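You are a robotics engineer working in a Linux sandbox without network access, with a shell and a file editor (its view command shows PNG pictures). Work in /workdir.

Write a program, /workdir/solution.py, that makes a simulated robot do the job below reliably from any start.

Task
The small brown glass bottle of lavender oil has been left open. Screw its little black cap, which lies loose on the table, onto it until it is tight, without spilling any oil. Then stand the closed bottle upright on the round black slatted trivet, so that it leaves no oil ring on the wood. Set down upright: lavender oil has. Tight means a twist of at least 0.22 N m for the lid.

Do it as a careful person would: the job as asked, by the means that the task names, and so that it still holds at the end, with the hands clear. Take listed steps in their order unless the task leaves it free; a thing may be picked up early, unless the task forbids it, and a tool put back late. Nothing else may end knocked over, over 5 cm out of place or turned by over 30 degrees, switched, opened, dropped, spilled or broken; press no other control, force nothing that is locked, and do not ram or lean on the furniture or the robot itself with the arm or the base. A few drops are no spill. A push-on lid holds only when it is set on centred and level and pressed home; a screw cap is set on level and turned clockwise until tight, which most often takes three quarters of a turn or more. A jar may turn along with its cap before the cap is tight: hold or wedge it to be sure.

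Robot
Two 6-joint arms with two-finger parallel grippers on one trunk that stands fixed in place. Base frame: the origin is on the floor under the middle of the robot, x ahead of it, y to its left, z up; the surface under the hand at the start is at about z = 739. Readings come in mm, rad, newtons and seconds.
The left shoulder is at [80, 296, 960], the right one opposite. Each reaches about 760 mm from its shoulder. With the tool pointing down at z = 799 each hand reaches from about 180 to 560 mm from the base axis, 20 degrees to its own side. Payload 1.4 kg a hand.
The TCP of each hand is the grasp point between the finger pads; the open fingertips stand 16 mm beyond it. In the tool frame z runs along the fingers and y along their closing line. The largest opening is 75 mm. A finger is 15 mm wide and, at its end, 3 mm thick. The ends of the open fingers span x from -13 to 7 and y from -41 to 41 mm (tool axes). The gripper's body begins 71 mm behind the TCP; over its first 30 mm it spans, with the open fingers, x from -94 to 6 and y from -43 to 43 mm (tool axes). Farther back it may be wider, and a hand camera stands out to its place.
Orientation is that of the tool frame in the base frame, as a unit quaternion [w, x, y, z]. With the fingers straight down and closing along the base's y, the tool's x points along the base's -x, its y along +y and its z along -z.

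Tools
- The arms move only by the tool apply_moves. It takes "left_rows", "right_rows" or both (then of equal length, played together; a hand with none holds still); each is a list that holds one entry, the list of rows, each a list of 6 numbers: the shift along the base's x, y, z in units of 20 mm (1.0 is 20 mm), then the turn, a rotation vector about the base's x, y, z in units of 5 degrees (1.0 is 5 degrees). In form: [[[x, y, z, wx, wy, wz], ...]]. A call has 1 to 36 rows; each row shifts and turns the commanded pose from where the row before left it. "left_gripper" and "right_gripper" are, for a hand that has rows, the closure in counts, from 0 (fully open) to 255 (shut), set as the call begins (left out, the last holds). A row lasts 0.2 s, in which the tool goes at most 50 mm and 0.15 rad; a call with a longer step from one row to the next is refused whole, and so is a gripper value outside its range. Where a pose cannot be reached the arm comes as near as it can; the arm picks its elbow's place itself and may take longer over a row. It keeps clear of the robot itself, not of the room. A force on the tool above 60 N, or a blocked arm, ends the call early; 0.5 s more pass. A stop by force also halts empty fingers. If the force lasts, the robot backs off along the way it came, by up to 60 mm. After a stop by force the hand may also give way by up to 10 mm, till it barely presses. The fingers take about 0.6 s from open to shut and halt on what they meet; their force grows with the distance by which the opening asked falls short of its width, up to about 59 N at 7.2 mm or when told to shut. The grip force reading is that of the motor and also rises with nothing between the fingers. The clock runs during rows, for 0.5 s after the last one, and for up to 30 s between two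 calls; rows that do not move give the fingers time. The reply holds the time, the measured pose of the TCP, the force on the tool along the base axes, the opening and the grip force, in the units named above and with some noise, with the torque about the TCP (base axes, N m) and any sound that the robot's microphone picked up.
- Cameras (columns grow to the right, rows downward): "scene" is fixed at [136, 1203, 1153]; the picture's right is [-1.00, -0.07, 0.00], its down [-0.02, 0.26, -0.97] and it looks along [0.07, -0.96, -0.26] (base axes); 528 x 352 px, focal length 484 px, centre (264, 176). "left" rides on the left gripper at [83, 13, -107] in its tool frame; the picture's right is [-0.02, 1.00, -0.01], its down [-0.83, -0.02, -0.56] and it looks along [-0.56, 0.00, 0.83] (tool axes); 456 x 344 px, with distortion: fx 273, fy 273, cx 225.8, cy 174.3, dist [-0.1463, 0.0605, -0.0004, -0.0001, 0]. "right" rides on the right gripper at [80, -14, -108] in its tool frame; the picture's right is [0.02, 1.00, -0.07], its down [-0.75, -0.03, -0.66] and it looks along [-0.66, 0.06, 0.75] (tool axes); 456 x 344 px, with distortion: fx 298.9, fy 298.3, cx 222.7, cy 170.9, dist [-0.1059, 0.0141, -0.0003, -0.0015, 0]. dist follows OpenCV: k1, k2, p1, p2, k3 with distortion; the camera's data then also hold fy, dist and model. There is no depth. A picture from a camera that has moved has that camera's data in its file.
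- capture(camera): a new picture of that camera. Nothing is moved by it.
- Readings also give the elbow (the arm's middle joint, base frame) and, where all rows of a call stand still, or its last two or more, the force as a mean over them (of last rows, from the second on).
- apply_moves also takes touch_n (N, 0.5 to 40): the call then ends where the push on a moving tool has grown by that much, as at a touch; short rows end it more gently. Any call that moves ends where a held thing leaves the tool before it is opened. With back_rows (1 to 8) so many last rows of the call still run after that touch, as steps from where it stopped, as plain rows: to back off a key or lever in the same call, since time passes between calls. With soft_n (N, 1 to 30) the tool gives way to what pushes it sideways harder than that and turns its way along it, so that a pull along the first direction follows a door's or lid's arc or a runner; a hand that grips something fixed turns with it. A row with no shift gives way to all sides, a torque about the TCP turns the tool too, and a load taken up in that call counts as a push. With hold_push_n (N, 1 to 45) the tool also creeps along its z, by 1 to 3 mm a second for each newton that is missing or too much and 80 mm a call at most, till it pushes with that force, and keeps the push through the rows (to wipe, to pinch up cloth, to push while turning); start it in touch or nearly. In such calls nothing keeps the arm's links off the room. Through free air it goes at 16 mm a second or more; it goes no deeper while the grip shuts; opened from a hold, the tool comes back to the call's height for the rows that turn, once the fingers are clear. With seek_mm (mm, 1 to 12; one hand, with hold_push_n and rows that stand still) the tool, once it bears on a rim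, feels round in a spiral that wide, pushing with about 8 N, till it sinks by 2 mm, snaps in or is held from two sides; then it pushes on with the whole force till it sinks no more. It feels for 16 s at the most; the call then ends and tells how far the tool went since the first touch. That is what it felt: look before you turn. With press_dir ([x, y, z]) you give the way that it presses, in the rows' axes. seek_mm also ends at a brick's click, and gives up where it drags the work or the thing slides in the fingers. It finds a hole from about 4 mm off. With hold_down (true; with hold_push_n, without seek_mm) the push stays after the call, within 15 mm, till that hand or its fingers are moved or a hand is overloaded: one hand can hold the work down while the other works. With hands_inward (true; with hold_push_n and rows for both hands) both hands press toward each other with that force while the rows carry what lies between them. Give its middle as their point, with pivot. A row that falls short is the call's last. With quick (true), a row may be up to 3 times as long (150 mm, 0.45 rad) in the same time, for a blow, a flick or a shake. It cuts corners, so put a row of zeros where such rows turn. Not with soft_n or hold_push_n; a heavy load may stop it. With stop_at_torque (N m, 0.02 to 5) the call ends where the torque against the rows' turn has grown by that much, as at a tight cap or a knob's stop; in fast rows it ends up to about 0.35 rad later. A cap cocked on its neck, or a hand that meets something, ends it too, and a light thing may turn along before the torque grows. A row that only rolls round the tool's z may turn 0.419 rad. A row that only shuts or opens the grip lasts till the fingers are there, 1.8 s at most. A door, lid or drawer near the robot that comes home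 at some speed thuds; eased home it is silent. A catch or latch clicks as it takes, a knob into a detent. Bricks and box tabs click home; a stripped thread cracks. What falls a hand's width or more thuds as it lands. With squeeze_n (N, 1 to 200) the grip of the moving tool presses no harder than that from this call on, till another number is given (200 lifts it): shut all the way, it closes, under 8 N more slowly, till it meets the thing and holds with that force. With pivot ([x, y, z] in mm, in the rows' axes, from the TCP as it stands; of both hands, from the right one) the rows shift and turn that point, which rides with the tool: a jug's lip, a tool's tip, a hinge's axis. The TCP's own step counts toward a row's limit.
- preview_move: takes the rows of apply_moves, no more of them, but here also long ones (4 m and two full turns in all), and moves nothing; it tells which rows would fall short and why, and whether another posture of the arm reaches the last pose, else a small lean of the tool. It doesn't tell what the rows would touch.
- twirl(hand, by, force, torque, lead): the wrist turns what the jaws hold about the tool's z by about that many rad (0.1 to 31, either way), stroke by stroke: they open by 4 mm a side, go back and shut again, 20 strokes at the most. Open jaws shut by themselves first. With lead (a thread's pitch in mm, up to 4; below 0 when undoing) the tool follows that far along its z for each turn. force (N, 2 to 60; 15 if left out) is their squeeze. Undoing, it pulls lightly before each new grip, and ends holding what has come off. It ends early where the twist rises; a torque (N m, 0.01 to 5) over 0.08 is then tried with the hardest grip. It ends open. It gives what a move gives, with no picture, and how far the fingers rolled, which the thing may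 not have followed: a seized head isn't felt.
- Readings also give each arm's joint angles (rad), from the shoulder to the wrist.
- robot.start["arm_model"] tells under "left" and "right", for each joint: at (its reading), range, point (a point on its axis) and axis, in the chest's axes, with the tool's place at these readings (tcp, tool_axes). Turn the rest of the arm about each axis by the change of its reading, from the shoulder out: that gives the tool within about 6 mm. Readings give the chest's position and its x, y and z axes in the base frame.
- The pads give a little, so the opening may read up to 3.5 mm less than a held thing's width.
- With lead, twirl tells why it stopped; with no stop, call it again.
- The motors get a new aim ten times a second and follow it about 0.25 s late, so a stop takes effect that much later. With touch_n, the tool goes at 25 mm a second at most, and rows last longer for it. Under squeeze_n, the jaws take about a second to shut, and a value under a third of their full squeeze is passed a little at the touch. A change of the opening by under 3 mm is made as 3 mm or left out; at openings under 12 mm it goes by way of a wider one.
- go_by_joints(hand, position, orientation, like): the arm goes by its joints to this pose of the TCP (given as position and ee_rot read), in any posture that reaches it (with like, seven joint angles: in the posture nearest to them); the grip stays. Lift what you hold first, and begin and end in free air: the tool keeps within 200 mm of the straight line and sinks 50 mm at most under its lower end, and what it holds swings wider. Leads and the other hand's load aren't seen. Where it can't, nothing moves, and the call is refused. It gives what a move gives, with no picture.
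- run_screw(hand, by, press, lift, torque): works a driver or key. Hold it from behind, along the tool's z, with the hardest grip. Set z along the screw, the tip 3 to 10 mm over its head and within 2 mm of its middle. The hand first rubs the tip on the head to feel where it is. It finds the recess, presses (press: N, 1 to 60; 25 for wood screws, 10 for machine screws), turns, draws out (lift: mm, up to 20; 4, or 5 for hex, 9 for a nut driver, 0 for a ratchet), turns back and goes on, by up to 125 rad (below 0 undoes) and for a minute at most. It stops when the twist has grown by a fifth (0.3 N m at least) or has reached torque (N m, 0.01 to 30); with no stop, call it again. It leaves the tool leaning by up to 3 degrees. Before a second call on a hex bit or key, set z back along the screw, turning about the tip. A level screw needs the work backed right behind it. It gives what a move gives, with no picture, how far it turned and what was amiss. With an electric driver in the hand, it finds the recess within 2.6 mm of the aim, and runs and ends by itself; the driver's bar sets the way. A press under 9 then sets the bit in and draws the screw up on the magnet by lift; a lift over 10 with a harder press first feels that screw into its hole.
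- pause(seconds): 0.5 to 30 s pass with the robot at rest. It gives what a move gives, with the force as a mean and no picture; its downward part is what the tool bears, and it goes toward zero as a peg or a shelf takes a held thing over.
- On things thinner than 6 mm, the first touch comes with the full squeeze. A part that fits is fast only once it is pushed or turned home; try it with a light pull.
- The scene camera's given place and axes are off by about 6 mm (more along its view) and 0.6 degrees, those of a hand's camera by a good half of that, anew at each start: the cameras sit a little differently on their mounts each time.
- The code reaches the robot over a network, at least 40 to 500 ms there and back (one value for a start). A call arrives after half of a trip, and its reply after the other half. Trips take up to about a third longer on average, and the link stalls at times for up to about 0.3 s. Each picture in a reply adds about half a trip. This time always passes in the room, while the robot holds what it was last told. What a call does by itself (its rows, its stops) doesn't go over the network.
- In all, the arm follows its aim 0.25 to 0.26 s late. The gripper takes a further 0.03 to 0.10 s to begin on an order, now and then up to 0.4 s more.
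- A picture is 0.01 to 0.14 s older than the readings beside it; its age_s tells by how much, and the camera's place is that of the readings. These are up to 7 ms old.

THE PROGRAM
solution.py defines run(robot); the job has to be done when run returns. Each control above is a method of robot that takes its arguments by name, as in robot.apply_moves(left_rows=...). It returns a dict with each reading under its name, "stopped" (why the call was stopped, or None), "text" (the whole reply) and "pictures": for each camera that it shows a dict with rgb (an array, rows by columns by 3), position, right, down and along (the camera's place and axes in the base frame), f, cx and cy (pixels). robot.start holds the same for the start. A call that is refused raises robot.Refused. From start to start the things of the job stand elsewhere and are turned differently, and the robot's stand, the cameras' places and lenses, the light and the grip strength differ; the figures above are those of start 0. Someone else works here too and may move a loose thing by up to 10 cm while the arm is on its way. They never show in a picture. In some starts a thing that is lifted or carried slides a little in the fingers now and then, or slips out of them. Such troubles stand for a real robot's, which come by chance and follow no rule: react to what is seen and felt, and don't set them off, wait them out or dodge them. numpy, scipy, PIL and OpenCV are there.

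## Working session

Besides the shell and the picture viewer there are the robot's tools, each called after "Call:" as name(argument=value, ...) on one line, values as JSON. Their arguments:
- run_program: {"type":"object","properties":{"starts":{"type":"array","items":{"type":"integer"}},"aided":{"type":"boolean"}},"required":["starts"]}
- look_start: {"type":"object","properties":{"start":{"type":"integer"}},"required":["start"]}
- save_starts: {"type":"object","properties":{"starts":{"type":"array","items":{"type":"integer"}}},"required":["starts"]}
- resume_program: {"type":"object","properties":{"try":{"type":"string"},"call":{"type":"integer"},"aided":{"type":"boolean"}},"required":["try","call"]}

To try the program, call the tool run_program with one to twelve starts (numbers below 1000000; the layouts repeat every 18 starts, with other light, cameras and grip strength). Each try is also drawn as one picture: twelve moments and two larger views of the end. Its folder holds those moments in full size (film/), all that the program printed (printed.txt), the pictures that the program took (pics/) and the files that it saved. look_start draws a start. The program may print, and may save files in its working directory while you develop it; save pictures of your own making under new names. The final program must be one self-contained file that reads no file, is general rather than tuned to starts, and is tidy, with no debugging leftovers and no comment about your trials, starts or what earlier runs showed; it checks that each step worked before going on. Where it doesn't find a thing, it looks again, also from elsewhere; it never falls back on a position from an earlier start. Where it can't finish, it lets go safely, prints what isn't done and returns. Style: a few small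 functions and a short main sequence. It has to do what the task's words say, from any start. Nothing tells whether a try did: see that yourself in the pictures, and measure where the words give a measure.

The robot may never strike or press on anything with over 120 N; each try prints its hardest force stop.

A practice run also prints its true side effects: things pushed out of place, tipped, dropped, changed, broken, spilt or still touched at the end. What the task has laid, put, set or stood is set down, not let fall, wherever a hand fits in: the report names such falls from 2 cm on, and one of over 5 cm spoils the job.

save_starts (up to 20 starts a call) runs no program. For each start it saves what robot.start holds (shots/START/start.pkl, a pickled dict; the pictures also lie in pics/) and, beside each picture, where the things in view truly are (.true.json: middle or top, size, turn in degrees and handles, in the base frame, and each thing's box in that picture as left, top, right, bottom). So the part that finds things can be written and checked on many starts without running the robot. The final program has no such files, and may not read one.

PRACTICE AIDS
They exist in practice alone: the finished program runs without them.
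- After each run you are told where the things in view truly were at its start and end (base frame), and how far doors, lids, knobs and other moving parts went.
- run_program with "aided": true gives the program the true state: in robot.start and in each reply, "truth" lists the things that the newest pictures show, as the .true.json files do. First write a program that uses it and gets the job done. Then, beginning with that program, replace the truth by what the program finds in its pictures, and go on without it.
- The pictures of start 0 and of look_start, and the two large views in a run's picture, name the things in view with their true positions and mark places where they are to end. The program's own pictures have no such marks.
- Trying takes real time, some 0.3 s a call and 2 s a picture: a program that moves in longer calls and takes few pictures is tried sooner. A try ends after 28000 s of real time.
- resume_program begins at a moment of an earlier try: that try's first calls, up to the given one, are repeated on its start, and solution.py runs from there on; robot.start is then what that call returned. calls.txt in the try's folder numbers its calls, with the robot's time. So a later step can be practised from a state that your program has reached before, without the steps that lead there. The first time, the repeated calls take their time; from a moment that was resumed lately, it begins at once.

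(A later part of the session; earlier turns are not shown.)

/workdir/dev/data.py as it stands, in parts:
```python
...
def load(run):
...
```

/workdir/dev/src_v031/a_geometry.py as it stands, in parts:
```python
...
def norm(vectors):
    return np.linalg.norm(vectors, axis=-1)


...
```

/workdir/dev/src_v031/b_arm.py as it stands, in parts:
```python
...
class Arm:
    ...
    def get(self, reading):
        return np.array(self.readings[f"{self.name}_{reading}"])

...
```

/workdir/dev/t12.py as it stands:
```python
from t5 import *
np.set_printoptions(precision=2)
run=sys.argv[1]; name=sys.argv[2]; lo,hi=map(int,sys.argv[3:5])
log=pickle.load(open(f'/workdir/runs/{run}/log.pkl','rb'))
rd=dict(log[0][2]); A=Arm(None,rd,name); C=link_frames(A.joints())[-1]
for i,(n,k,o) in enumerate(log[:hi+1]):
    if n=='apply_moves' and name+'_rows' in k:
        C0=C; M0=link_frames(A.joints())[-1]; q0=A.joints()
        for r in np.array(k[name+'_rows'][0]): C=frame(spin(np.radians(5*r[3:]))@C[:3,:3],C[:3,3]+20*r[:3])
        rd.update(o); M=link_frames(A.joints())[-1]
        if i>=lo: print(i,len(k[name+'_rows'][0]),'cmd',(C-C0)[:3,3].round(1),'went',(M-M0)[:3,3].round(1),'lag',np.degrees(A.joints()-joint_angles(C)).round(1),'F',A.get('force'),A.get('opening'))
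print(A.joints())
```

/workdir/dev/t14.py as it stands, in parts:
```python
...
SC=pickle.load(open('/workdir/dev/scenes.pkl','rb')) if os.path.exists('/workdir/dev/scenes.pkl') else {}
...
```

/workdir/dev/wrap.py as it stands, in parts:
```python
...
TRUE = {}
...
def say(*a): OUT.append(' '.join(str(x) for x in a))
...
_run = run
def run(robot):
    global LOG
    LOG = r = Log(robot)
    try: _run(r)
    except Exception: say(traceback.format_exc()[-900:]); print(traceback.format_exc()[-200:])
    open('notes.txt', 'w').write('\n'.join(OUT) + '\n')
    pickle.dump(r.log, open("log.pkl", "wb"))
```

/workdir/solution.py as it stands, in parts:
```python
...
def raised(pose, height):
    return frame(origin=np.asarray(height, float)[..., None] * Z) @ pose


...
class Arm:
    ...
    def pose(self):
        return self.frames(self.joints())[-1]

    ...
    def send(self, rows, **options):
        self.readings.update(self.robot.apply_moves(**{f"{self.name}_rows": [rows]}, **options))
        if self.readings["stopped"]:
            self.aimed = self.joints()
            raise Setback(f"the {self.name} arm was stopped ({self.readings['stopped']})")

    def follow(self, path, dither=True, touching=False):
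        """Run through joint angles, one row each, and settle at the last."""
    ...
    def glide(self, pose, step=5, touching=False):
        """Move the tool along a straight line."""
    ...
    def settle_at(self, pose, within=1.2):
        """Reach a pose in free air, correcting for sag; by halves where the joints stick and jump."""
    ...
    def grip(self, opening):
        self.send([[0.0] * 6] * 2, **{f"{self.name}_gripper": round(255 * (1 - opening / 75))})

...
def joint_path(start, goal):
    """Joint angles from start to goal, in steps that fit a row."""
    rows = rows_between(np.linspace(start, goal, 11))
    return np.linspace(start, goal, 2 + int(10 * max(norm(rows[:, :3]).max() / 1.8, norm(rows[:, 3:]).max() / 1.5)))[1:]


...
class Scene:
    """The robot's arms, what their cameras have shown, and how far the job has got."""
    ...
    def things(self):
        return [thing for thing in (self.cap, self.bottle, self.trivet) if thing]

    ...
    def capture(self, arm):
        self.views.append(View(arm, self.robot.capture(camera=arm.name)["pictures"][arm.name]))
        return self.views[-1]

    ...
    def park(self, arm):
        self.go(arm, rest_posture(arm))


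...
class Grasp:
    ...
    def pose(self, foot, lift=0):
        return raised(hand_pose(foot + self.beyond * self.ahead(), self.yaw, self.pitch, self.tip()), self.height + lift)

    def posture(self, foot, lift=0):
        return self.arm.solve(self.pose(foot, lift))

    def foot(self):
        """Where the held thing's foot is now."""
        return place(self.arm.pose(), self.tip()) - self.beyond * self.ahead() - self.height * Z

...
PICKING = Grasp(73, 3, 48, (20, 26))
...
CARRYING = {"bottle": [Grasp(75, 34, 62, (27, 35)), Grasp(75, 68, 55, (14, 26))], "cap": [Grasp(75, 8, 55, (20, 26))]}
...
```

```bash
cd /workdir && grep -E '^(245|2[6-9][0-9]|3[01][0-9]) (recheck|survey|took)' runs/031_start151/notes.txt | sed -E 's/ +/ /g' | cut -c1-150; cd dev; python t12.py 031_start145 right 62 74 | cut -c1-75;  python t12.py 031_start145 left 269 275 | cut -c1-75; python - <<'E'
import pickle
L=pickle.load(open('/workdir/runs/031_start151/log.pkl','rb'))
last=None
for i,(n,k,o) in enumerate(L):
    tr=o.get('truth') or []; tr=tr if isinstance(tr,list) else tr['things']
    for t in tr:
        if t['name']=='lavender oil bottle' and 'centre' in t and t['centre']!=last: last=t['centre']; print(i,last,end='; ')
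E
```

```text
245 recheck r bottle 0.89 s0.97 [-18.3 9.4 0. ]
291 survey bottle[301.9 -84.2 741.4] n5 e[ 1.9 -2.2 -1.6] trivet[314.5 44. 741.4] n11 e[ 2.5 -1. -1.1]
298 recheck l bottle 0.94 s0.97 [-1.1 -0.1 0. ]
303 recheck l bottle 0.69 s0.98 [-0.5 -0.8 0. ]
309 took l [ 0.4 -0.8 34.9] op 30.4 Fz 0.7 B[301. -82. 743.] t0 y155.0
317 recheck l trivet 0.56 s1.04 [ 0.7 -1. 0. ]
62 9 cmd [-0.2 -0.1 11.9] went [-1.   0.1  8.6] lag [-0.1  0.4  0.1  0.1  0
63 21 cmd [-50.3  46.4   3.3] went [-49.6  46.    4.4] lag [-0.1  0.2  0.3 
64 21 cmd [-51.8  46.8  -0.8] went [-52.4  45.9  -0.9] lag [-0.   0.1  0.5 
65 21 cmd [-50.1  47.7   0.6] went [-50.4  49.3   1.5] lag [ 0.2  0.   0.3 
66 7 cmd [ 0.4 -1.6  2. ] went [ 1.7 -2.1  2.3] lag [-0.1  0.2 -0.1  0.2  0
67 7 cmd [-1.3  0.5 -0.3] went [-2.  -1.  -0.7] lag [-0.   0.   0.3  0.1  0
68 7 cmd [0.3 0.8 0.2] went [0.4 1.3 0.6] lag [ 0.  -0.1  0.4 -0.1  0.2  0.
69 8 cmd [ 0.2  0.3 -7.1] went [ 1.2 -0.2 -4.7] lag [-0.1 -0.3  0.1  0.5  0
70 7 cmd [-0.   0.  -2.5] went [ 1.9  2.7 -2.7] lag [-0.1 -0.1  0.  -0.3 -0
71 7 cmd [-0.   0.  -2.5] went [ 0.4  0.1 -0.2] lag [-0.1 -0.4 -0.1  0.1 -0
72 7 cmd [-0.   0.  -2.5] went [ 2.5  1.9 -0. ] lag [-0.1 -0.7 -0.2 -0.4 -0
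73 9 cmd [5.9 4.3 7. ] went [2.  0.4 0.1] lag [-0.3  0.2  0.   0.   0.2 -0.
74 2 cmd [0. 0. 0.] went [-0.3  0.7  0.2] lag [-0.1  0.2  0.  -0.   0.1 -0.
[ 1.06  0.4   0.5   0.6  -0.24 -1.84]
269 8 cmd [-2.7 -7.4 -3.2] went [-3.1 -7.4 -3.3] lag [-0.  -0.2  0.2  0.4  
270 8 cmd [ 0.4  0.  -6.8] went [ 1.6  0.2 -6.8] lag [ 0.1 -0.1  0.   0.3  
271 7 cmd [-0.  -0.  -2.5] went [-1.2 -0.1 -2.1] lag [ 0.1 -0.4  0.4  0.1 -
272 7 cmd [-0.  -0.  -2.5] went [ 3.  -1.9  0.2] lag [ 0.2 -0.6  0.2  0.  -
273 7 cmd [-0.  -0.  -2.5] went [ 1.4 -1.7 -0.4] lag [ 0.1 -0.7 -0.2  0.3 -
274 8 cmd [ 4.5 -3.5  5.2] went [-0.4 -0.7  1.5] lag [ 0.1 -0.4  0.1  0.8 -
275 2 cmd [0. 0. 0.] went [ 0.2 -0.2 -0. ] lag [ 0.  -0.5  0.3  0.6 -0.2  0
[ 0.    0.19  0.87  0.5  -0.26 -1.62]
0 [344.0, -199.0, 783.0]; 62 [346.0, -199.0, 783.0]; 64 [347.0, -198.0, 794.0]; 65 [338.0, -162.0, 796.0]; 66 [327.0, -126.0, 790.0]; 67 [320.0, -87.0, 787.0]; 68 [321.0, -89.0, 792.0]; 69 [319.0, -88.0, 789.0]; 70 [320.0, -89.0, 791.0]; 71 [321.0, -86.0, 785.0]; 72 [321.0, -87.0, 783.0]; 73 [320.0, -88.0, 783.0]; 74 [319.0, -90.0, 783.0]; 75 [320.0, -91.0, 783.0]; 107 [320.0, -92.0, 783.0]; 131 [321.0, -91.0, 783.0]; 137 [320.0, -91.0, 783.0]; 138 [320.0, -89.0, 783.0]; 139 [321.0, -90.0, 784.0]; 140 [322.0, -89.0, 783.0]; 141 [323.0, -88.0, 783.0]; 145 [322.0, -88.0, 783.0]; 146 [322.0, -89.0, 783.0]; 147 [321.0, -89.0, 783.0]; 148 [322.0, -89.0, 783.0]; 149 [322.0, -88.0, 783.0]; 151 [321.0, -88.0, 783.0]; 152 [322.0, -88.0, 783.0]; 157 [322.0, -89.0, 783.0]; 163 [321.0, -88.0, 783.0]; 164 [322.0, -88.0, 783.0]; 167 [321.0, -89.0, 783.0]; 169 [322.0, -89.0, 783.0]; 170 [322.0, -88.0, 783.0]; 171 [322.0, -89.0, 783.0]; 176 [321.0, -89.0, 783.0]; 182 [322.0, -89.0, 783.0]; 184 [321.0, -90.0, 783.0]; 185 [322.0, -90.0, 783.0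]; 188 [322.0, -89.0, 783.0]; 189 [322.0, -88.0, 783.0]; 191 [321.0, -88.0, 783.0]; 194 [322.0, -89.0, 783.0]; 195 [322.0, -88.0, 783.0]; 196 [322.0, -89.0, 783.0]; 202 [321.0, -89.0, 783.0]; 209 [322.0, -89.0, 783.0]; 210 [321.0, -90.0, 783.0]; 214 [322.0, -89.0, 783.0]; 215 [321.0, -89.0, 783.0]; 231 [316.0, -90.0, 783.0]; 233 [317.0, -91.0, 783.0]; 236 [318.0, -92.0, 783.0]; 237 [300.0, -82.0, 783.0]; 309 [301.0, -82.0, 783.0]; 311 [299.0, -79.0, 791.0]; 312 [301.0, -73.0, 794.0]; 313 [302.0, -66.0, 819.0]; 314 [304.0, -39.0, 818.0]; 315 [310.0, 3.0, 821.0]; 316 [312.0, 46.0, 819.0]; 318 [302.0, 45.0, 818.0]; 319 [304.0, 43.0, 817.0]; 320 [304.0, 44.0, 816.0]; 321 [303.0, 44.0, 810.0]; 322 [303.0, 44.0, 808.0]; 323 [302.0, 45.0, 805.0]; 324 [304.0, 44.0, 802.0]; 325 [303.0, 44.0, 802.0]; 326 [305.0, 42.0, 802.0]; 327 [306.0, 39.0, 802.0]; 328 [305.0, 38.0, 802.0]; 
```

```bash
cd /workdir/dev; python t12.py 031_start151 left 228 240 | cut -c1-150; cat > t16.py <<'E'
import pickle,glob,sys,numpy as np
for r in sorted(glob.glob('/workdir/runs/'+sys.argv[1])):
    L=pickle.load(open(r+'/log.pkl','rb')); last={}; out=[]; op={'left':75,'right':75}
    for i,(n,k,o) in enumerate(L):
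        tr=o.get('truth') or []; tr=tr if isinstance(tr,list) else tr['things']
        now={t['name']:np.array(t['centre']) for t in tr if t['name'] in('lavender oil bottle','lid') and 'centre' in t}
        for a in op:
            if n=='apply_moves' and 0<k.get(a+'_gripper',255)+1<250 and 10<op[a]<33 and L[i-1][2].get(a+'_finger_force',30)>10:
                d=[np.linalg.norm(now[x]-last[x]) for x in now if x in last]
                if o[a+'_opening']>40: out.append(f"{i}:{max(d):.0f}" if d else f'{i}:?')
            op[a]=o.get(a+'_opening',op[a])
        last=now
    print(r[-3:],*out,end=' | ')
E
python t16.py '031*'; python t16.py '028*'
```

```text
236 7 cmd [-1.8 -0.3  0.1] went [-2.3  0.  -1. ] lag [ 0.2  0.3 -0.2  0.2 -0.3 -0. ] F [ 2.3 -0.9 -0.1] 30.8
237 2 cmd [0. 0. 0.] went [-0.1 -0.3  0. ] lag [ 0.1  0.3 -0.2  0.  -0.4  0. ] F [ 2.2 -0.7 -0.1] 74.9
238 22 cmd [ 0.   0.7 79.8] went [-2.   1.9 78.2] lag [-0.   0.3 -0.   0.5  0.   0.1] F [ 4.1 -0.9 -1.1] 74.9
239 20 cmd [ 10.3 414.2 140.5] went [ 11.7 412.5 143.1] lag [-0.1 -0.1  0.  -0.  -0.  -0. ] F [-5.7  0.3 -4.9] 74.9
[0.06 0.08 0.06 1.35 0.02 0.05]
136 72:1 227:1 263:1 | 138 79:2 227:0 265:1 | 143 88:2 185:2 377:0 407:4 | 145 74:1 244:1 275:10 | 146 203:1 235:3 | 147 82:1 235:1 267:2 | 148 78:1 230:1 263:0 | 151 76:0 237:21 329:2 | 126 70:0 227:1 257:1 | 131 73:1 230:1 259:3 | 132 69:1 234:5 271:2 | 134 67:1 230:1 267:5 | 138 140:0 300:3 329:1 | 139 73:1 229:2 262:1 | 140 71:1 227:1 259:1 | 141 114:0 266:1 300:2 | 142 74:1 233:1 265:2 | 179 85:0 192:1 359:1 396:2 | 
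```

```bash
cd /workdir/dev; python - <<'E' > e12.py
from t14 import *
S=SC['021_start108']
print('ERR=',[a.error.round(3).tolist() for a in S.arms]); print('FEET=',{t.name:t.foot.round(1).tolist() for t in S.things()})
print('''
def run(robot):
    S=Scene(robot)
    for a,e in zip(S.arms,ERR): a.error=np.array(e); S.park(a)
    for name,g in (('cap',replace(PICKING,arm=S.arms[1],yaw=130,height=6,opening=55)),('bottle',replace(CARRYING['bottle'][0],arm=S.arms[0],yaw=250))):
        a=g.arm; f=np.array(FEET[name]); a.grip(g.opening)
        a.follow(joint_path(a.aimed,g.posture(f,110)),dither=False); a.settle_at(g.pose(f,60)); robot.capture(camera=a.name); off=(f-TRUE[name]['foot']); R={}
        for rep in range(24):
            mode='ABC'[rep%3]; t0=TRUE[name]['foot']
            a.settle_at(g.pose(t0+off),3); a.send([[0.]*6]*2,squeeze_n=200,**{a.name+'_gripper':255}); a.glide(g.pose(f,4)); t1=TRUE[name]['foot']
            if mode=='B': a.send([[0.]*6]*2,squeeze_n=3,**{a.name+'_gripper':255}); R.setdefault('F',[]).append(float(a.get('finger_force')))
            if mode=='C': a.grip(a.get('opening')+4.5)
            a.grip(g.opening); R.setdefault(mode,[]).append(round(norm((TRUE[name]['foot']-t1)[:2])))
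            if TRUE[name]['tilt']>10 or R[mode][-1]>30: say('tipped',mode); break
        say(name,R); a.glide(raised(a.pose(),90),step=15); S.park(a)
''')
E
cd ..; cat src/*.py dev/e12.py dev/wrap.py > solution.py
```

```text
(no output)
```

Call:
run_program(starts=[108], aided=true)

```text
start 108: the program ran to its end; ended at 470 s after 248 calls; force stops 0; side effects: none; picture: runs/032_start108/film.png
truly, at the start (base frame, mm): lavender oil bottle middle [383.0, 52.0, 779.0], turned -113.0 degrees; trivet top [304.0, 320.0, 757.0], turned 153.0 degrees; screw cap middle [239.0, -581.0, 1021.0], turned 15.0 degrees; glass water bottle middle [239.0, -581.0, 883.0], turned 15.0 degrees; trivet middle [304.0, 320.0, 748.0], turned 153.0 degrees; jar lid middle [513.0, 401.0, 860.0], turned 37.0 degrees; wooden spoon middle [550.0, -311.0, 901.0], turned -141.0 degrees; small cooking pot middle [507.0, -321.0, 850.0], turned 95.0 degrees; jam jar middle [513.0, 401.0, 800.0], turned 37.0 degrees; spray button middle [401.0, -657.0, 830.0], slid to -0.0 (shut 0.0, open 5.0); double hot plate middle [539.0, -461.0, 772.0], turned 103.0 degrees; spray bottle middle [401.0, -657.0, 781.0], turned 38.0 degrees; wooden spoon middle [596.0, -572.0, 901.0], turned -147.0 degrees; wide cooking pot middle [570.0, -600.0, 850.0], turned 95.0 degrees; glass jar middle [321.0, -741.0, 804.0], turned 45.0 degrees; double hot plate plug middle [550.0, 39.0, 791.0], turned 5.0 degrees
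truly, at the end (base frame, mm): lavender oil bottle middle [382.0, 54.0, 779.0], turned -123.0 degrees; trivet top [304.0, 320.0, 757.0], turned 153.0 degrees; wooden spoon middle [550.0, -311.0, 901.0], turned -141.0 degrees; small cooking pot middle [507.0, -321.0, 850.0], turned 95.0 degrees; jar lid middle [513.0, 401.0, 860.0], turned 37.0 degrees; trivet middle [304.0, 320.0, 748.0], turned 153.0 degrees; screw cap middle [239.0, -581.0, 1021.0], turned 15.0 degrees; jam jar middle [513.0, 401.0, 800.0], turned 37.0 degrees; glass water bottle middle [239.0, -581.0, 883.0], turned 15.0 degrees; lid middle [223.0, -108.0, 748.0], turned 128.0 degrees; double hot plate middle [539.0, -461.0, 772.0], turned 103.0 degrees; wooden spoon middle [596.0, -572.0, 901.0], turned -147.0 degrees; double hot plate cord middle [521.0, -82.0, 748.0]; wide cooking pot middle [570.0, -600.0, 850.0], turned 95.0 degrees; spray bottle middle [401.0, -657.0, 781.0], turned 38.0 degrees; double hot plate plug middle [550.0, 39.0, 791.0], turned 5.0 degrees
truly, parts that move: spray button slides from 0 (shut) to 5 (open) mm: -0 at the start, -0 to -0 on the way, -0 at the end
```

```bash
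cd /workdir; cat runs/032*/notes.txt | cut -c1-300
```

```text
1 way [-13.  -13.   26.8]
cap {'A': [2, 1, 2, 3, 3, 9, 1, 1], 'F': [7.2, 7.6, 6.8, 7.4, 7.0, 7.9, 8.0, 7.3], 'B': [8, 2, 2, 1, 6, 6, 9, 2], 'C': [1, 2, 6, 3, 5, 2, 2, 1]}
120 way [-20.4 -20.4  26.8]
bottle {'A': [0, 0, 1, 0, 1, 2, 1, 0], 'F': [7.9, 7.4, 7.3, 8.1, 7.8, 7.9, 7.3, 6.7], 'B': [2, 1, 1, 2, 2, 1, 1, 1], 'C': [1, 0, 1, 0, 0, 2, 1, 1]}
247 way [-13.  -13.   43.6]
```

```bash
cd /workdir && cat dev/build.sh && cat dev/wrap.py && wc -l src/* && cat src/a_geometry.py src/b_arm.py
```

```text
cd /workdir; cat src/*.py "$@" > solution.py


# ---- practice wrapper
import pickle, traceback, time
np.set_printoptions(precision=1, suppress=True, linewidth=170)
TRUE = {}
NAMES = {'cap': 'lid', 'bottle': 'lavender oil bottle', 'trivet': 'trivet'}
OUT = []
def say(*a): OUT.append(' '.join(str(x) for x in a))
class Log:
    def __init__(s, robot):
        s.r = robot; s.log = [("start", {}, robot.start)]; s.Refused = robot.Refused; s.start = robot.start
    def __getattr__(s, n):
        def f(**k):
            o = getattr(s.r, n)(**k); s.log.append((n, k, o))
            ex=[l for l in o['text'].split('\n') if not l.startswith(('left_','right_','time','chest','taken','right joints','left joints','stops so far'))]
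            if n=='apply_moves' and ex: say('!!',len(s.log)-1,str(ex)[:250])
            for a, b in NAMES.items():
                t = truth(o, b)
                if t: TRUE[a] = dict(t, foot=np.array(t['centre']) - [0, 0, {'cap': 9, 'bottle': 40}.get(a, t['size'][2] / 2)])
            return o
        return f
def truth(o, name):
    for t in o.get("truth", []) if isinstance(o.get("truth"), list) else (o.get("truth") or {}).get("things", []):
        if t["name"] == name and "centre" in t: return t
def tr(n): return f"{n[0].upper()}{TRUE[n]['foot']} t{TRUE[n].get('tilt')} y{TRUE[n].get('yaw')}" if n in TRUE else ''
def note(tag, *a):
    aided = bool(LOG.start.get('truth')); n = len(LOG.log) - 1
    if tag == 'survey':
        say(n, tag, *[f"{t.name}{t.foot} n{len(t.sightings)}" + (f" e{t.foot - TRUE[t.name]['foot']}" if t.name in TRUE else '') for t in a[0].things()])
    elif tag == 'recheck':
        _, arm, t, s = a; say(n, tag, arm.name[0], t.name, f'{s.score:.2f} s{s.size:.2f}', s.foot - t.foot)
    elif tag in ('carry', 'station'):
        say(n, tag, round(a[0]), *[f"{g.arm.name[0]} p{g.pitch} y{g.yaw:.0f}" if isinstance(g, Grasp) else g for g in a[1:]])
    elif tag == 'twists': say(n, tag, 5 * len(a[0]) - 15, f'max free {max(a[0][:-5]):.2f}', ' '.join(f'{100 * x:.0f}' for x in a[0][-6:]))
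    elif tag == 'way':
        if a[0].min() < 8: say(n, tag, a[0][[0, a[0].argmin(), -1]])
    elif len(a) == 3 and isinstance(a[1], Arm):
        _, arm, t = a
        if aided: LOG.capture(camera=arm.name)
        ref = t.foot if isinstance(t, Thing) else t
        say(n, tag, arm.name[0], place(arm.pose(), [-7.5, 0, 16.5]) - ref, 'op', arm.get('opening'), 'Fz', arm.get('force')[2], *([tr(t.name)] if isinstance(t, Thing) else [tr('bottle'), tr('cap')]))
    else: say(n, tag, *a)
_run = run
def run(robot):
    global LOG
    LOG = r = Log(robot)
    try: _run(r)
    except Exception: say(traceback.format_exc()[-900:]); print(traceback.format_exc()[-200:])
    open('notes.txt', 'w').write('\n'.join(OUT) + '\n')
    pickle.dump(r.log, open("log.pkl", "wb"))
   99 src/a_geometry.py
   97 src/b_arm.py
  224 src/c_vision.py
   99 src/d_plan.py
  105 src/e_scene.py
  135 src/f_grasps.py
  237 src/g_steps.py
  996 total
"""Screw the black cap onto the lavender oil bottle, then stand the bottle on the trivet.

Lengths are in mm. Poses are 4 x 4 matrices; the geometric helpers take stacks of them.
"""
from contextlib import suppress
from dataclasses import dataclass, replace
from itertools import product

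import cv2
import numpy as np
from scipy import ndimage
from scipy.optimize import least_squares
from scipy.spatial.distance import cdist
from scipy.spatial.transform import Rotation

X, Y, Z = np.eye(3)


class Setback(Exception):
    """A step did not work out; the message says what was seen or felt."""


# ---------------------------------------------------------------- geometry

def spin(vector):
    """Rotation matrices for rotation vectors."""
    vector = np.array(vector, float)
    return Rotation.from_rotvec(vector.reshape(-1, 3)).as_matrix().reshape(vector.shape + (3,))


def turn(axis, degrees):
    return spin(np.radians(degrees)[..., None] * axis)


def frame(axes=np.eye(3), origin=(0, 0, 0)):
    pose = np.zeros(np.broadcast_shapes(np.shape(axes)[:-2], np.shape(origin)[:-1]) + (4, 4))
    pose[..., :3, :3], pose[..., :3, 3], pose[..., 3, 3] = axes, origin, 1
    return pose


def place(pose, points):
    """Points given in a pose's own axes, in the outer frame."""
    return (pose[..., :3, :3] @ np.asarray(points, float)[..., None])[..., 0] + pose[..., :3, 3]


def norm(vectors):
    return np.linalg.norm(vectors, axis=-1)


def hand_pose(point, yaw, pitch, grip=(0, 0, 0)):
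    """Tool point `grip` at `point`, fingers toward `yaw` and `pitch` below level, camera on top."""
    axes = turn(Z, yaw) @ turn(Y, pitch) @ np.array([[0, 0, 1], [0, -1, 0], [1, 0, 0]])
    return frame(axes, point - axes @ np.asarray(grip, float))


def raised(pose, height):
    return frame(origin=np.asarray(height, float)[..., None] * Z) @ pose


# ---------------------------------------------------------------- kinematics

JOINT_AXES = np.array([Z, Y, Y, Y, Z, X])
LINKS = np.array([[0, 0, 0], [20, 0, 0], [0, 0, 264], [245, 0, 60], [74, 0, 0], [0, 0, 0]])
FLANGE = frame(turn(Y, 90), [166.4, 0, -44])
JOINT_LOW = np.array([-2.0, -.6, -1.15, -1.536, -1.536, -2.059])
JOINT_HIGH = np.array([2.0, 2.059, 1.483, 1.536, 1.536, 2.059])


def link_frames(joints):
    """The six links and the tool, seen from the arm's foot."""
    steps = frame(spin(joints[..., None] * JOINT_AXES), LINKS)
    frames = [steps[..., 0, :, :]]
    for i in range(1, 6):
        frames.append(frames[-1] @ steps[..., i, :, :])
    return frames + [frames[-1] @ FLANGE]


def joint_angles(pose):
    """Inverse kinematics; a pose beyond reach gives an elbow beyond its limit."""
    wrist = pose @ np.linalg.inv(FLANGE)
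    x, y, z = np.moveaxis(wrist[..., :3, 3], -1, 0)
    yaw = np.arctan2(y, x)
    axes = spin(-yaw[..., None] * Z) @ wrist[..., :3, :3]
    pitch = np.arctan2(-axes[..., 2, 0], axes[..., 0, 0])
    out, up = np.hypot(x, y) - 20 - 74 * np.cos(pitch), z + 74 * np.sin(pitch)
    upper, fore = norm(LINKS[2:4])
    bend = np.arccos(np.clip((out**2 + up**2 - upper**2 - fore**2) / (2 * upper * fore), -1, 1))
    shoulder = np.arctan2(out, up) - np.arctan2(fore * np.sin(bend), upper + fore * np.cos(bend))
    elbow = bend - np.arctan2(245, 60)
    return np.stack([yaw, shoulder, elbow, pitch - shoulder - elbow,
                     np.arcsin(np.clip(axes[..., 1, 0], -1, 1)),
                     np.arctan2(-axes[..., 1, 2], axes[..., 1, 1])], axis=-1)


def rows_between(path):
    """The rows of apply_moves that lead through a path of joint angles."""
    poses = link_frames(path)[-1]
    turns = Rotation.from_matrix(poses[1:, :3, :3] @ np.linalg.inv(poses[:-1, :3, :3]))
    return np.hstack([np.diff(poses[:, :3, 3], axis=0) / 20, turns.as_rotvec(degrees=True) / 5])


# ---------------------------------------------------------------- arms

# What the readings may be off by: foot shift and tilt, joint offsets, wrist sag, camera shift and turn.
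ERROR_MEAN = np.array([0, 0, -2, 0, -1, 0, 0, .7, 0, 0, 0, 0, .7, .3, 0, 0, 0, 0, 0, 0])
ERROR_SPREAD = np.array([4, 3, 3, .4, .5, .1, .6, .7, .7, 3, 3, 3, .2, .2, 4, 4, 4, .4, .4, .4])
# A quiver as wide as each joint's friction band keeps the joints from sticking.
DITHER = np.radians([.35, .9, -1.0, .7, .45, .45])
SETTLE_ROWS = 6


class Arm:
    """One arm with its hand; joint angles are those read, poses are the corrected ones."""

    def __init__(self, robot, readings, name):
        self.robot, self.readings, self.name = robot, readings, name
        self.side = 1 if name == "left" else -1
        self.foot = frame(origin=[60, 300 * self.side, 960])
        self.error = ERROR_MEAN
        self.aimed = self.joints()

    def get(self, reading):
        return np.array(self.readings[f"{self.name}_{reading}"])

    def joints(self):
        axes = Rotation.from_quat(np.roll(self.get("ee_rot"), -1)).as_matrix()
        return joint_angles(frame(axes, self.get("position") - self.foot[:3, 3]))

    def true_foot(self):
        shift = self.error[:3] + self.error[9] * np.array([3.7, 0, -.9])
        return self.foot @ frame(spin(np.radians(self.error[3:6])), shift)

    def slack(self, joints):
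        pitch = joints[..., 1:4].sum(axis=-1)
        slack = self.error[6:12] + np.zeros_like(joints)
        slack[..., 3] += self.error[12] * np.cos(pitch)
        slack[..., 4] -= self.error[13] * np.sin(pitch) * np.sin(joints[..., 4])
        return np.radians(slack)

    def frames(self, joints):
        foot = self.true_foot()
        return [foot @ link for link in link_frames(joints + self.slack(joints))]

    def pose(self):
        return self.frames(self.joints())[-1]

    def solve(self, pose):
        joints = joint_angles(np.linalg.inv(self.true_foot()) @ pose)
        return joints - self.slack(joints)

    def send(self, rows, **options):
        self.readings.update(self.robot.apply_moves(**{f"{self.name}_rows": [rows]}, **options))
        if self.readings["stopped"]:
            self.aimed = self.joints()
            raise Setback(f"the {self.name} arm was stopped ({self.readings['stopped']})")

    def follow(self, path, dither=True, touching=False):
        """Run through joint angles, one row each, and settle at the last."""
        path = np.vstack([path] + [path[-1]] * SETTLE_ROWS)
        togo = np.arange(len(path))[::-1]
        quiver = (-1)**togo * (togo > 0) * (dither | (togo < SETTLE_ROWS))
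        rows = rows_between(np.vstack([self.aimed, path + np.outer(quiver, DITHER)]))
        for first in range(0, len(rows), 36):
            self.send(rows[first:first + 36].tolist())
        self.aimed = path[-1] if touching else self.joints()

    def glide(self, pose, step=5, touching=False):
        """Move the tool along a straight line."""
        start = self.frames(self.aimed)[-1]
        shift = pose[:3, 3] - start[:3, 3]
        swing = Rotation.from_matrix(pose[:3, :3] @ start[:3, :3].T).as_rotvec()
        share = np.linspace(0, 1, 2 + int(max(norm(shift), 80 * norm(swing)) / step))[1:, None]
        line = frame(spin(share * swing) @ start[:3, :3], start[:3, 3] + share * shift)
        self.follow(self.solve(line), touching=touching)

    def settle_at(self, pose, within=1.2):
        """Reach a pose in free air, correcting for sag; by halves where the joints stick and jump."""
        for tries in range(6):
            if tries > 1:
                self.aimed = (self.aimed + self.solve(pose)) / 2
            self.glide(pose)
            miss = norm(self.pose()[:3, 3] - pose[:3, 3])
            if miss < max(within, .7 * tries):
                break
        if miss > 15:
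            raise Setback(f"the {self.name} hand stays {miss:.0f} mm short of its aim")

    def grip(self, opening):
        self.send([[0.0] * 6] * 2, **{f"{self.name}_gripper": round(255 * (1 - opening / 75))})

    def release(self, opening, rise):
        """Ease off, open the fingers and rise."""
        self.glide(self.pose())
        self.grip(opening)
        if rise:
            self.glide(raised(self.pose(), rise))
```

```bash
cd /workdir && cat src/c_vision.py src/d_plan.py
```

```text
# ---------------------------------------------------------------- seeing

TABLE = 739  # roughly; the pictures tell the true height
NORMALS = (turn(Z, np.arange(0, 360, 10)) @ X)[:, :2]
EYE = np.array([83, 0, -107])
FINGERTIPS = np.array([[5, -39.3, 16], [5, 39.3, 16]])
DISC = np.array([(x, y, 0) for x in range(-60, 61, 3) for y in range(-60, 61, 3) if np.hypot(x, y) <= 60])
WAVES = np.vstack([turn(Z, np.arange(0, 180, 2)) @ X * 2 * np.pi / pitch for pitch in range(15, 28)])


def sample(image, pixels, order=1):
    return ndimage.map_coordinates(image, [pixels[..., 1] - .5, pixels[..., 0] - .5], order=order, cval=np.nan)


class View:
    """A hand camera's picture, with light and tints measured against the wooden table."""

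    def __init__(self, arm, picture):
        self.arm, self.joints, self.opening = arm, arm.joints(), arm.get("opening")
        axes = Rotation.from_matrix(np.column_stack([picture[k] for k in ("right", "down", "along")])).as_matrix()
        self.mount = np.linalg.inv(arm.foot @ link_frames(self.joints)[-1]) @ frame(axes, picture["position"])
        self.focal = np.array([picture["f"], picture.get("fy", picture["f"])])
        self.centre = np.array([picture["cx"], picture["cy"]])
        self.lens = np.array(picture.get("dist", np.zeros(5)), float)
        red, green, blue = np.moveaxis(np.log(cv2.GaussianBlur(np.float32(picture["rgb"]), (0, 0), .7) + 12), -1, 0)
        tones = np.stack([(red + green) / 2, red - green, green - blue])
        likeness = tones[0] + 3 * tones[2]
        wood = np.median(tones[:, likeness >= np.percentile(likeness, 75)], axis=1)
        self.light, self.red, self.yellow = tones[0] - wood[0], tones[1] - wood[1], tones[2] / max(wood[2], .1)

    def bare_wood(self):
        wood = (abs(self.red + .02) < .06) & (abs(self.yellow - 1.04) < .26) & (self.light > -.9)
        patches, _ = ndimage.label(ndimage.binary_erosion(wood, iterations=2))
        return np.float32((patches > 0) & (np.bincount(patches.ravel())[patches] > 4000))

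    def true_mount(self):
        return self.mount @ frame(spin(np.radians(self.arm.error[17:])), self.arm.error[14:17])

    def camera(self):
        return self.arm.frames(self.joints)[-1] @ self.true_mount()

    def project(self, points, camera=None):
        camera = self.camera() if camera is None else camera
        local = (points - camera[:3, 3]) @ camera[:3, :3]
        x, y = np.moveaxis(local[..., :2] / np.maximum(local[..., 2:], 1), -1, 0)
        k1, k2, p1, p2, k3 = self.lens
        r2 = np.minimum(x * x + y * y, 2)
        gain = 1 + r2 * (k1 + r2 * (k2 + r2 * k3)) + 2 * (p1 * y + p2 * x) * (r2 < 2)
        return np.stack([x * gain + p2 * r2, y * gain + p1 * r2], axis=-1) * self.focal + self.centre

    def point_at(self, pixel, z):
        """Where the line of sight through a pixel is at height z."""
        camera = self.camera()
        flat = cv2.undistortPoints(((pixel - self.centre) / self.focal)[None, None], np.eye(3), self.lens)
        ray = camera[:3, :3] @ np.append(flat, 1)
        return camera[:3, 3] + ray * (z - camera[2, 3]) / ray[2]


@dataclass(eq=False)
class Thing:
    """A round thing: the (radius, height) profile of its dark part, a test of its looks, and where it stands."""
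    name: str
    profile: tuple
    looks_right: callable
    sure: float
    foot: np.ndarray = None
    size: float = 1
    sightings: tuple = ()

    def radius(self):
        return self.profile[0][0] * self.size

    def height(self):
        return self.profile[-1][1]

    def middle(self):
        return Z * np.mean([height for _, height in self.profile])

    def surface(self):
        ring = turn(Z, np.arange(0, 360, 4)) @ X
        return np.vstack([ring * radius * self.size + Z * height for radius, height in self.profile])


@dataclass
class Sighting:
    view: View
    foot: np.ndarray
    pixel: np.ndarray = None
    size: float = 1
    score: float = 0


def top_warmth(view, thing, foot):
    pixels = view.project(foot + thing.surface()[-90:] * [.8, .8, 1])
    return np.median(10 * sample(view.red, pixels) + sample(view.yellow, pixels))


def black_on_top(view, thing, foot):
    return top_warmth(view, thing, foot) < .45


def brown_on_top(view, thing, foot):
    return top_warmth(view, thing, foot) > .45


def stripes(view, thing, foot):
    """Strength and phase, for each of WAVES, of the wood showing between slats."""
    wood = np.ma.masked_invalid(sample(view.yellow, view.project(foot + thing.middle() + DISC)))
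    return np.exp(-1j * WAVES @ DISC.T) @ np.ma.filled(wood - wood.mean(), 0) / len(DISC)


def slatted(view, thing, foot):
    return abs(stripes(view, thing, foot)).max() > .06


def cap_shows_over_slats(view, top):
    """Whether there is a solid black patch at `top`, with less wood showing than all around it."""
    near, around = (sample(view.yellow, view.project(top + spread * DISC[::3, None] + .15 * DISC[::7])).mean(axis=1)
                    for spread in (.17, .6))
    note("top", np.nanmin(near), np.nanmedian(around))
    return np.nanmin(near) < np.nanmedian(around) - .2


CAP = Thing("cap", ((11.2, 0), (11.2, 17.5)), black_on_top, .8)
OPEN_BOTTLE = Thing("bottle", ((15.6, 38), (15.6, 47), (13.2, 54), (8.8, 77), (8.3, 80)), brown_on_top, .7)
CAPPED_BOTTLE = Thing("bottle", ((15.6, 38), (15.6, 47), (11.2, 84)), black_on_top, .7)
TRIVET = Thing("trivet", ((90, 12), (90, 16)), slatted, .4)


def outline(view, thing, foot):
    """The pixel of the thing's middle, and from there the outermost pixel along each of NORMALS."""
    pixels = view.project(foot + np.vstack([thing.middle(), thing.surface()]))
    return pixels[0], pixels[np.argmax(pixels @ NORMALS.T, axis=0)] - pixels[0]


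def match(view, thing, foot, reach):
    """Slide the outline by up to `reach` mm to where it best parts dark from bright; gives score and foot."""
    middle, rim = outline(view, thing, foot)
    radius = (rim * NORMALS).sum(axis=1).mean()
    if radius < 4 or (abs(middle - view.centre) > 1.4 * view.centre).any():
        return 0, foot
    band = np.clip(.16 * radius, 1.5, 6)
    steps = np.arange(0, reach * radius / thing.profile[0][0], band)
    spots = middle + np.stack(np.meshgrid(*[np.union1d(steps, -steps)] * 2), axis=-1).reshape(-1, 1, 2)
    inside, outside = (sample(view.light, spots + rim + way * band * NORMALS, 0) for way in (-1, 1))
    scores = np.nan_to_num(np.clip((outside - inside) / .5, -1, 1) * (outside > -1.1)).mean(axis=1)
    return scores.max(), view.point_at(spots[scores.argmax(), 0], (foot + thing.middle())[2]) - thing.middle()


def fit_edges(view, thing, foot):
    """Fit the outline's place and size to the nearest edges; the score is the share of it that is borne out."""
    size = 1
    for span in (.3, .2, .1):
        middle, rim = outline(view, thing, foot)
        support = (rim * NORMALS).sum(axis=1)
        width = max(span * min(support.mean(), 35), 2)
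        offsets = np.linspace(-width, width, 41)
        probes = (middle + size * rim)[:, None] + offsets[:, None] * NORMALS[:, None]
        inside, outside = (np.exp(sample(view.light, probes + way * NORMALS[:, None])) for way in (-1, 1))
        rise = np.nan_to_num(outside - inside)
        found, clear = offsets[rise.argmax(axis=1)], rise.max(axis=1) > .07
        terms, fit = np.column_stack([NORMALS, support / support.mean()]), np.zeros(3)
        for tolerance in (width, width / 2, width / 4, width / 5):
            weights = clear / (1 + ((found - terms @ fit) / tolerance)**2)**2
            fit = np.linalg.solve(terms.T * weights @ terms + np.diag([.01, .01, .3]), terms.T * weights @ found)
        pixel, size = middle + fit[:2], size + fit[2] / support.mean()
        foot = view.point_at(pixel, (foot + thing.middle())[2]) - thing.middle()
    share = np.mean(clear & (abs(found - terms @ fit) < .6 + .025 * support.mean()))
    alike = share > .3 and abs(size - 1) < .17 and thing.looks_right(view, thing, foot)
    return Sighting(view, foot, pixel, size * thing.size, share * alike)


def sight(view, thing, feet, reach):
    """The best sighting of the thing within `reach` mm of any of the given places."""
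    matches = sorted((match(view, thing, foot, reach) for foot in feet), key=lambda m: -m[0])
    sightings = [fit_edges(view, thing, foot) for score, foot in matches[:4] if score > .25]
    return max(sightings, key=lambda s: s.score, default=Sighting(view, feet[0]))


def locate(thing, views, feet, reach):
    """Put the thing where most views agree that it stands; gives their summed scores."""
    seen = [s for s in (sight(view, thing, feet, reach) for view in views) if s.score > thing.sure]
    groups = [[other for other in seen if norm(other.foot - s.foot) < 60] for s in seen]
    thing.sightings = tuple(max(groups, key=lambda group: sum(s.score for s in group), default=()))
    if seen:
        thing.foot = np.median([s.foot for s in thing.sightings], axis=0)
    return sum(s.score for s in thing.sightings)


def find_fingertips(views):
    """Pixels of the open fingertips: the ends of what stays dark in all of one hand's views."""
    rows, columns = np.nonzero(cv2.resize(np.max([view.light for view in views], axis=0), None, fx=3, fy=3) < -.6)
    dark = (np.column_stack([columns, rows]) + .5) / 3
    tips = []
    for tip in FINGERTIPS:
        end, back = views[0].project(np.array([tip, tip * [1, 1.04, 0]]), views[0].mount)
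        near = dark[norm(dark - end) < 30]
        along = near @ (end - back) / norm(end - back)
        tips.append(near[along > along.max() - 1].mean(axis=0) if len(near) else end)
    return np.array(tips)


def calibrate(arms, views, things):
    """Fit the arms' errors, the things' places and the table's height to all sightings."""
    groups = [[view for view in views if view.arm is arm and view.opening > 73] for arm in arms]
    tips = [(group[0], find_fingertips(group)) for group in groups if len(group) > 3]

    def misfits(values):
        for arm, part in zip(arms, values[:40].reshape(2, -1)):
            arm.error = ERROR_MEAN + ERROR_SPREAD * part
        errors = [np.ravel(view.project(FINGERTIPS, view.true_mount()) - pixels) / 1.5 for view, pixels in tips]
        cameras = {view: view.camera() for view in views}
        for thing, spot in zip(things, values[41:].reshape(-1, 2)):
            thing.foot = np.append(spot, values[40])
            middle = thing.foot + thing.middle()
            errors += [(s.view.project(middle, cameras[s.view]) - s.pixel) * s.score**3 / .7 for s in thing.sightings]
        errors = np.concatenate(errors)
        return np.concatenate([errors / (1 + (errors / 3)**2)**.3, values[:40], [(values[40] - TABLE) / 10]])

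    start = [(arm.error - ERROR_MEAN) / ERROR_SPREAD for arm in arms]
    start += [things[0].foot[2:]] + [thing.foot[:2] for thing in things]
    misfits(least_squares(misfits, np.concatenate(start), ftol=3e-3, max_nfev=25).x)


# ---------------------------------------------------------------- keeping clear

CELL = 10
GRID = np.stack(np.meshgrid(np.arange(0, 901, CELL), np.arange(-700, 701, CELL), [0], indexing="ij"), -1)[:, :, 0]
LEVELS = np.arange(5, 400, CELL)
TALL = np.where(abs(GRID[..., 1]) > 450, 300, 190)
FINGER_POINTS = [(-1, 2, 9), (-20, 5, -9), (-40, 8, -29), (-65, 8, -44), (-90, 8, -57), (0, 6, -20), (0, 13, -48)]
ARM_BALLS = [(1, 0, 0, 150, 35), (2, 0, 0, 0, 45), (2, 60, 0, 55, 35), (2, 120, 0, 60, 35), (2, 180, 0, 60, 35),
             (3, 0, 0, 0, 42), (3, 35, 0, 50, 35), (3, 74, 0, 40, 34), (3, 74, 0, 75, 36),
             (6, -44, 0, -166, 38), (6, -44, 0, -135, 34), (6, -44, 0, -105, 34)]
GUARD = 42  # the robot refuses to bring an upper arm or forearm any nearer to the other arm


def balls(arm, joints, opening, guard=0):
    """Centres and radii of balls that cover the arm."""
    parts = np.array(
        ARM_BALLS + [(6, x, y, -78, 15) for x in (-80, -44, -8) for y in (-30, 30)]
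        + [(6, 86, 10 * arm.side, -115, 19), (6, 55, 8 * arm.side, -121, 9), (6, 22, 5 * arm.side, -121, 9)]
        + [(6, x, way * (y + opening / 2), z, 8) for x, y, z in FINGER_POINTS for way in (-1, 1)])
    frames = np.stack(arm.frames(joints), axis=-3)[..., parts[:, 0].astype(int), :, :]
    return place(frames, parts[:, 1:4]), parts[:, 4] + guard * (parts[:, 0] < 3)


def height_map(views, table, things):
    """How high the other things on the table can be: a line of sight that ends on bare wood passes over them."""
    points = GRID[:, :, None] + np.outer(table + LEVELS, Z)
    passed = np.array([sample(view.bare_wood(), view.project(points), 0) for view in views])
    filled = np.nansum(passed[..., :6] - .2, axis=0) <= 0
    filled[GRID[..., 0] < 200] = False
    for thing in things:
        filled[norm((GRID - thing.foot)[..., :2]) < thing.radius() + 25] = False
    broad = ndimage.binary_opening(filled, np.ones((4, 4, 1))).any(axis=-1)
    tops = np.clip((LEVELS * ~(passed > 0).any(axis=0) * (LEVELS < 200)).max(axis=-1), 90, 190)
    return np.maximum(ndimage.grey_dilation(broad * np.where(tops < 190, tops, TALL), 3), CELL * filled[..., 0])


class Room:
    """Distances to the robot's beam and to whatever stands on the table, given as a map of heights."""

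    def __init__(self, table, heights):
        self.heights, self.corner = heights, GRID[0, 0] + Z * (table + LEVELS[0])
        x, y, z = GRID[..., :1], GRID[..., 1:2], table + LEVELS
        beam = (x <= 160) & (abs(y) <= 440) & (z < 865)
        posts = (np.hypot(x - 60, abs(y) - 300) < 60) & (z < 1020) | (np.hypot(x - 40, y) < 50)
        self.distance = CELL * (ndimage.distance_transform_edt((LEVELS > heights[..., None]) & ~beam & ~posts) - .5)

    def highest_between(self, start, end):
        near = cdist(GRID.reshape(-1, 3)[:, :2], np.linspace(start, end)[:, :2]).min(axis=1) < 28
        return self.heights.ravel()[near].max()

    def clearance(self, arm, joints, opening=75, other=None):
        """Least room that postures leave: to obstacles, to the other arm and (scaled) to joint limits."""
        centres, radii = balls(arm, joints, opening)
        cells = np.moveaxis((centres - self.corner) / CELL, -1, 0)
        gaps = ndimage.map_coordinates(self.distance, cells, order=1, mode="nearest") - radii
        if other:
            others, sizes = balls(other, other.joints(), other.get("opening"), GUARD)
            spans = (cdist(centres.reshape(-1, 3), others) - sizes).min(axis=1).reshape(gaps.shape)
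            gaps = np.minimum(gaps, spans - sizes)
        spare = np.minimum(joints - JOINT_LOW, JOINT_HIGH - joints).min(axis=-1)
        return np.minimum(gaps.min(axis=-1), 200 * (spare - .03))


def joint_path(start, goal):
    """Joint angles from start to goal, in steps that fit a row."""
    rows = rows_between(np.linspace(start, goal, 11))
    return np.linspace(start, goal, 2 + int(10 * max(norm(rows[:, :3]).max() / 1.8, norm(rows[:, 3:]).max() / 1.5)))[1:]


def travel(arm, other, room, goal):
    """Go to a posture through free air, by way of a detour where the direct way is tight."""
    spread = np.linspace(0, .7, 150)[:, None] * [.5, .7, .7, 1, 1, 1]
    vias = (arm.aimed + goal) / 2 + spread * np.random.default_rng(0).normal(size=spread.shape)
    paths = np.concatenate([np.linspace(arm.aimed, vias, 24), np.linspace(vias, goal, 24)])
    clear = room.clearance(arm, paths, arm.get("opening"), other)
    centres, radii = balls(arm, paths, arm.get("opening"))
    clear = np.minimum(clear, (centres[..., 2] - radii).min(axis=-1) - room.corner[2] - 55)
    best = np.argmin((np.maximum(35 - clear, 0)**4).sum(axis=0) + 3e4 * norm(vias - vias[0]))
    note("way", clear[:, best])
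    if clear[:, best].min() < min(3, clear[0, 0] - 5, clear[-1, 0] - 5):
        raise Setback(f"the {arm.name} arm has no clear way")
    arm.follow(np.vstack([joint_path(arm.aimed, vias[best]), joint_path(vias[best], goal)]), dither=False)


def rest_posture(arm):
    return arm.solve(hand_pose(np.array([330, 320 * arm.side, 1000]), 180, 95))


def viewpoint(arm, other, room, target, taken):
    """A high posture that shows the target above the fingers, unlike the postures already taken."""
    yaw, lean, bearing = (a.ravel() for a in np.meshgrid(range(0, 360, 20), [0, 10, 20, 30, 45], range(0, 360, 30)))
    tilts = spin(np.radians(lean)[:, None] * (turn(Z, bearing) @ X))
    sights = frame(tilts, target) @ hand_pose(np.outer(370 / tilts[:, 2, 2], Z), yaw, 67, EYE)
    joints = arm.solve(sights)
    novelty = cdist(joints, taken).min(axis=1) if taken else -.3 * norm(joints[:, 4:])
    score = np.where(room.clearance(arm, joints, other=other) > 25, np.minimum(novelty, 1.5) - (lean / 35)**2, -np.inf)
    return joints[np.argmax(score)] if np.isfinite(score.max()) else None
```

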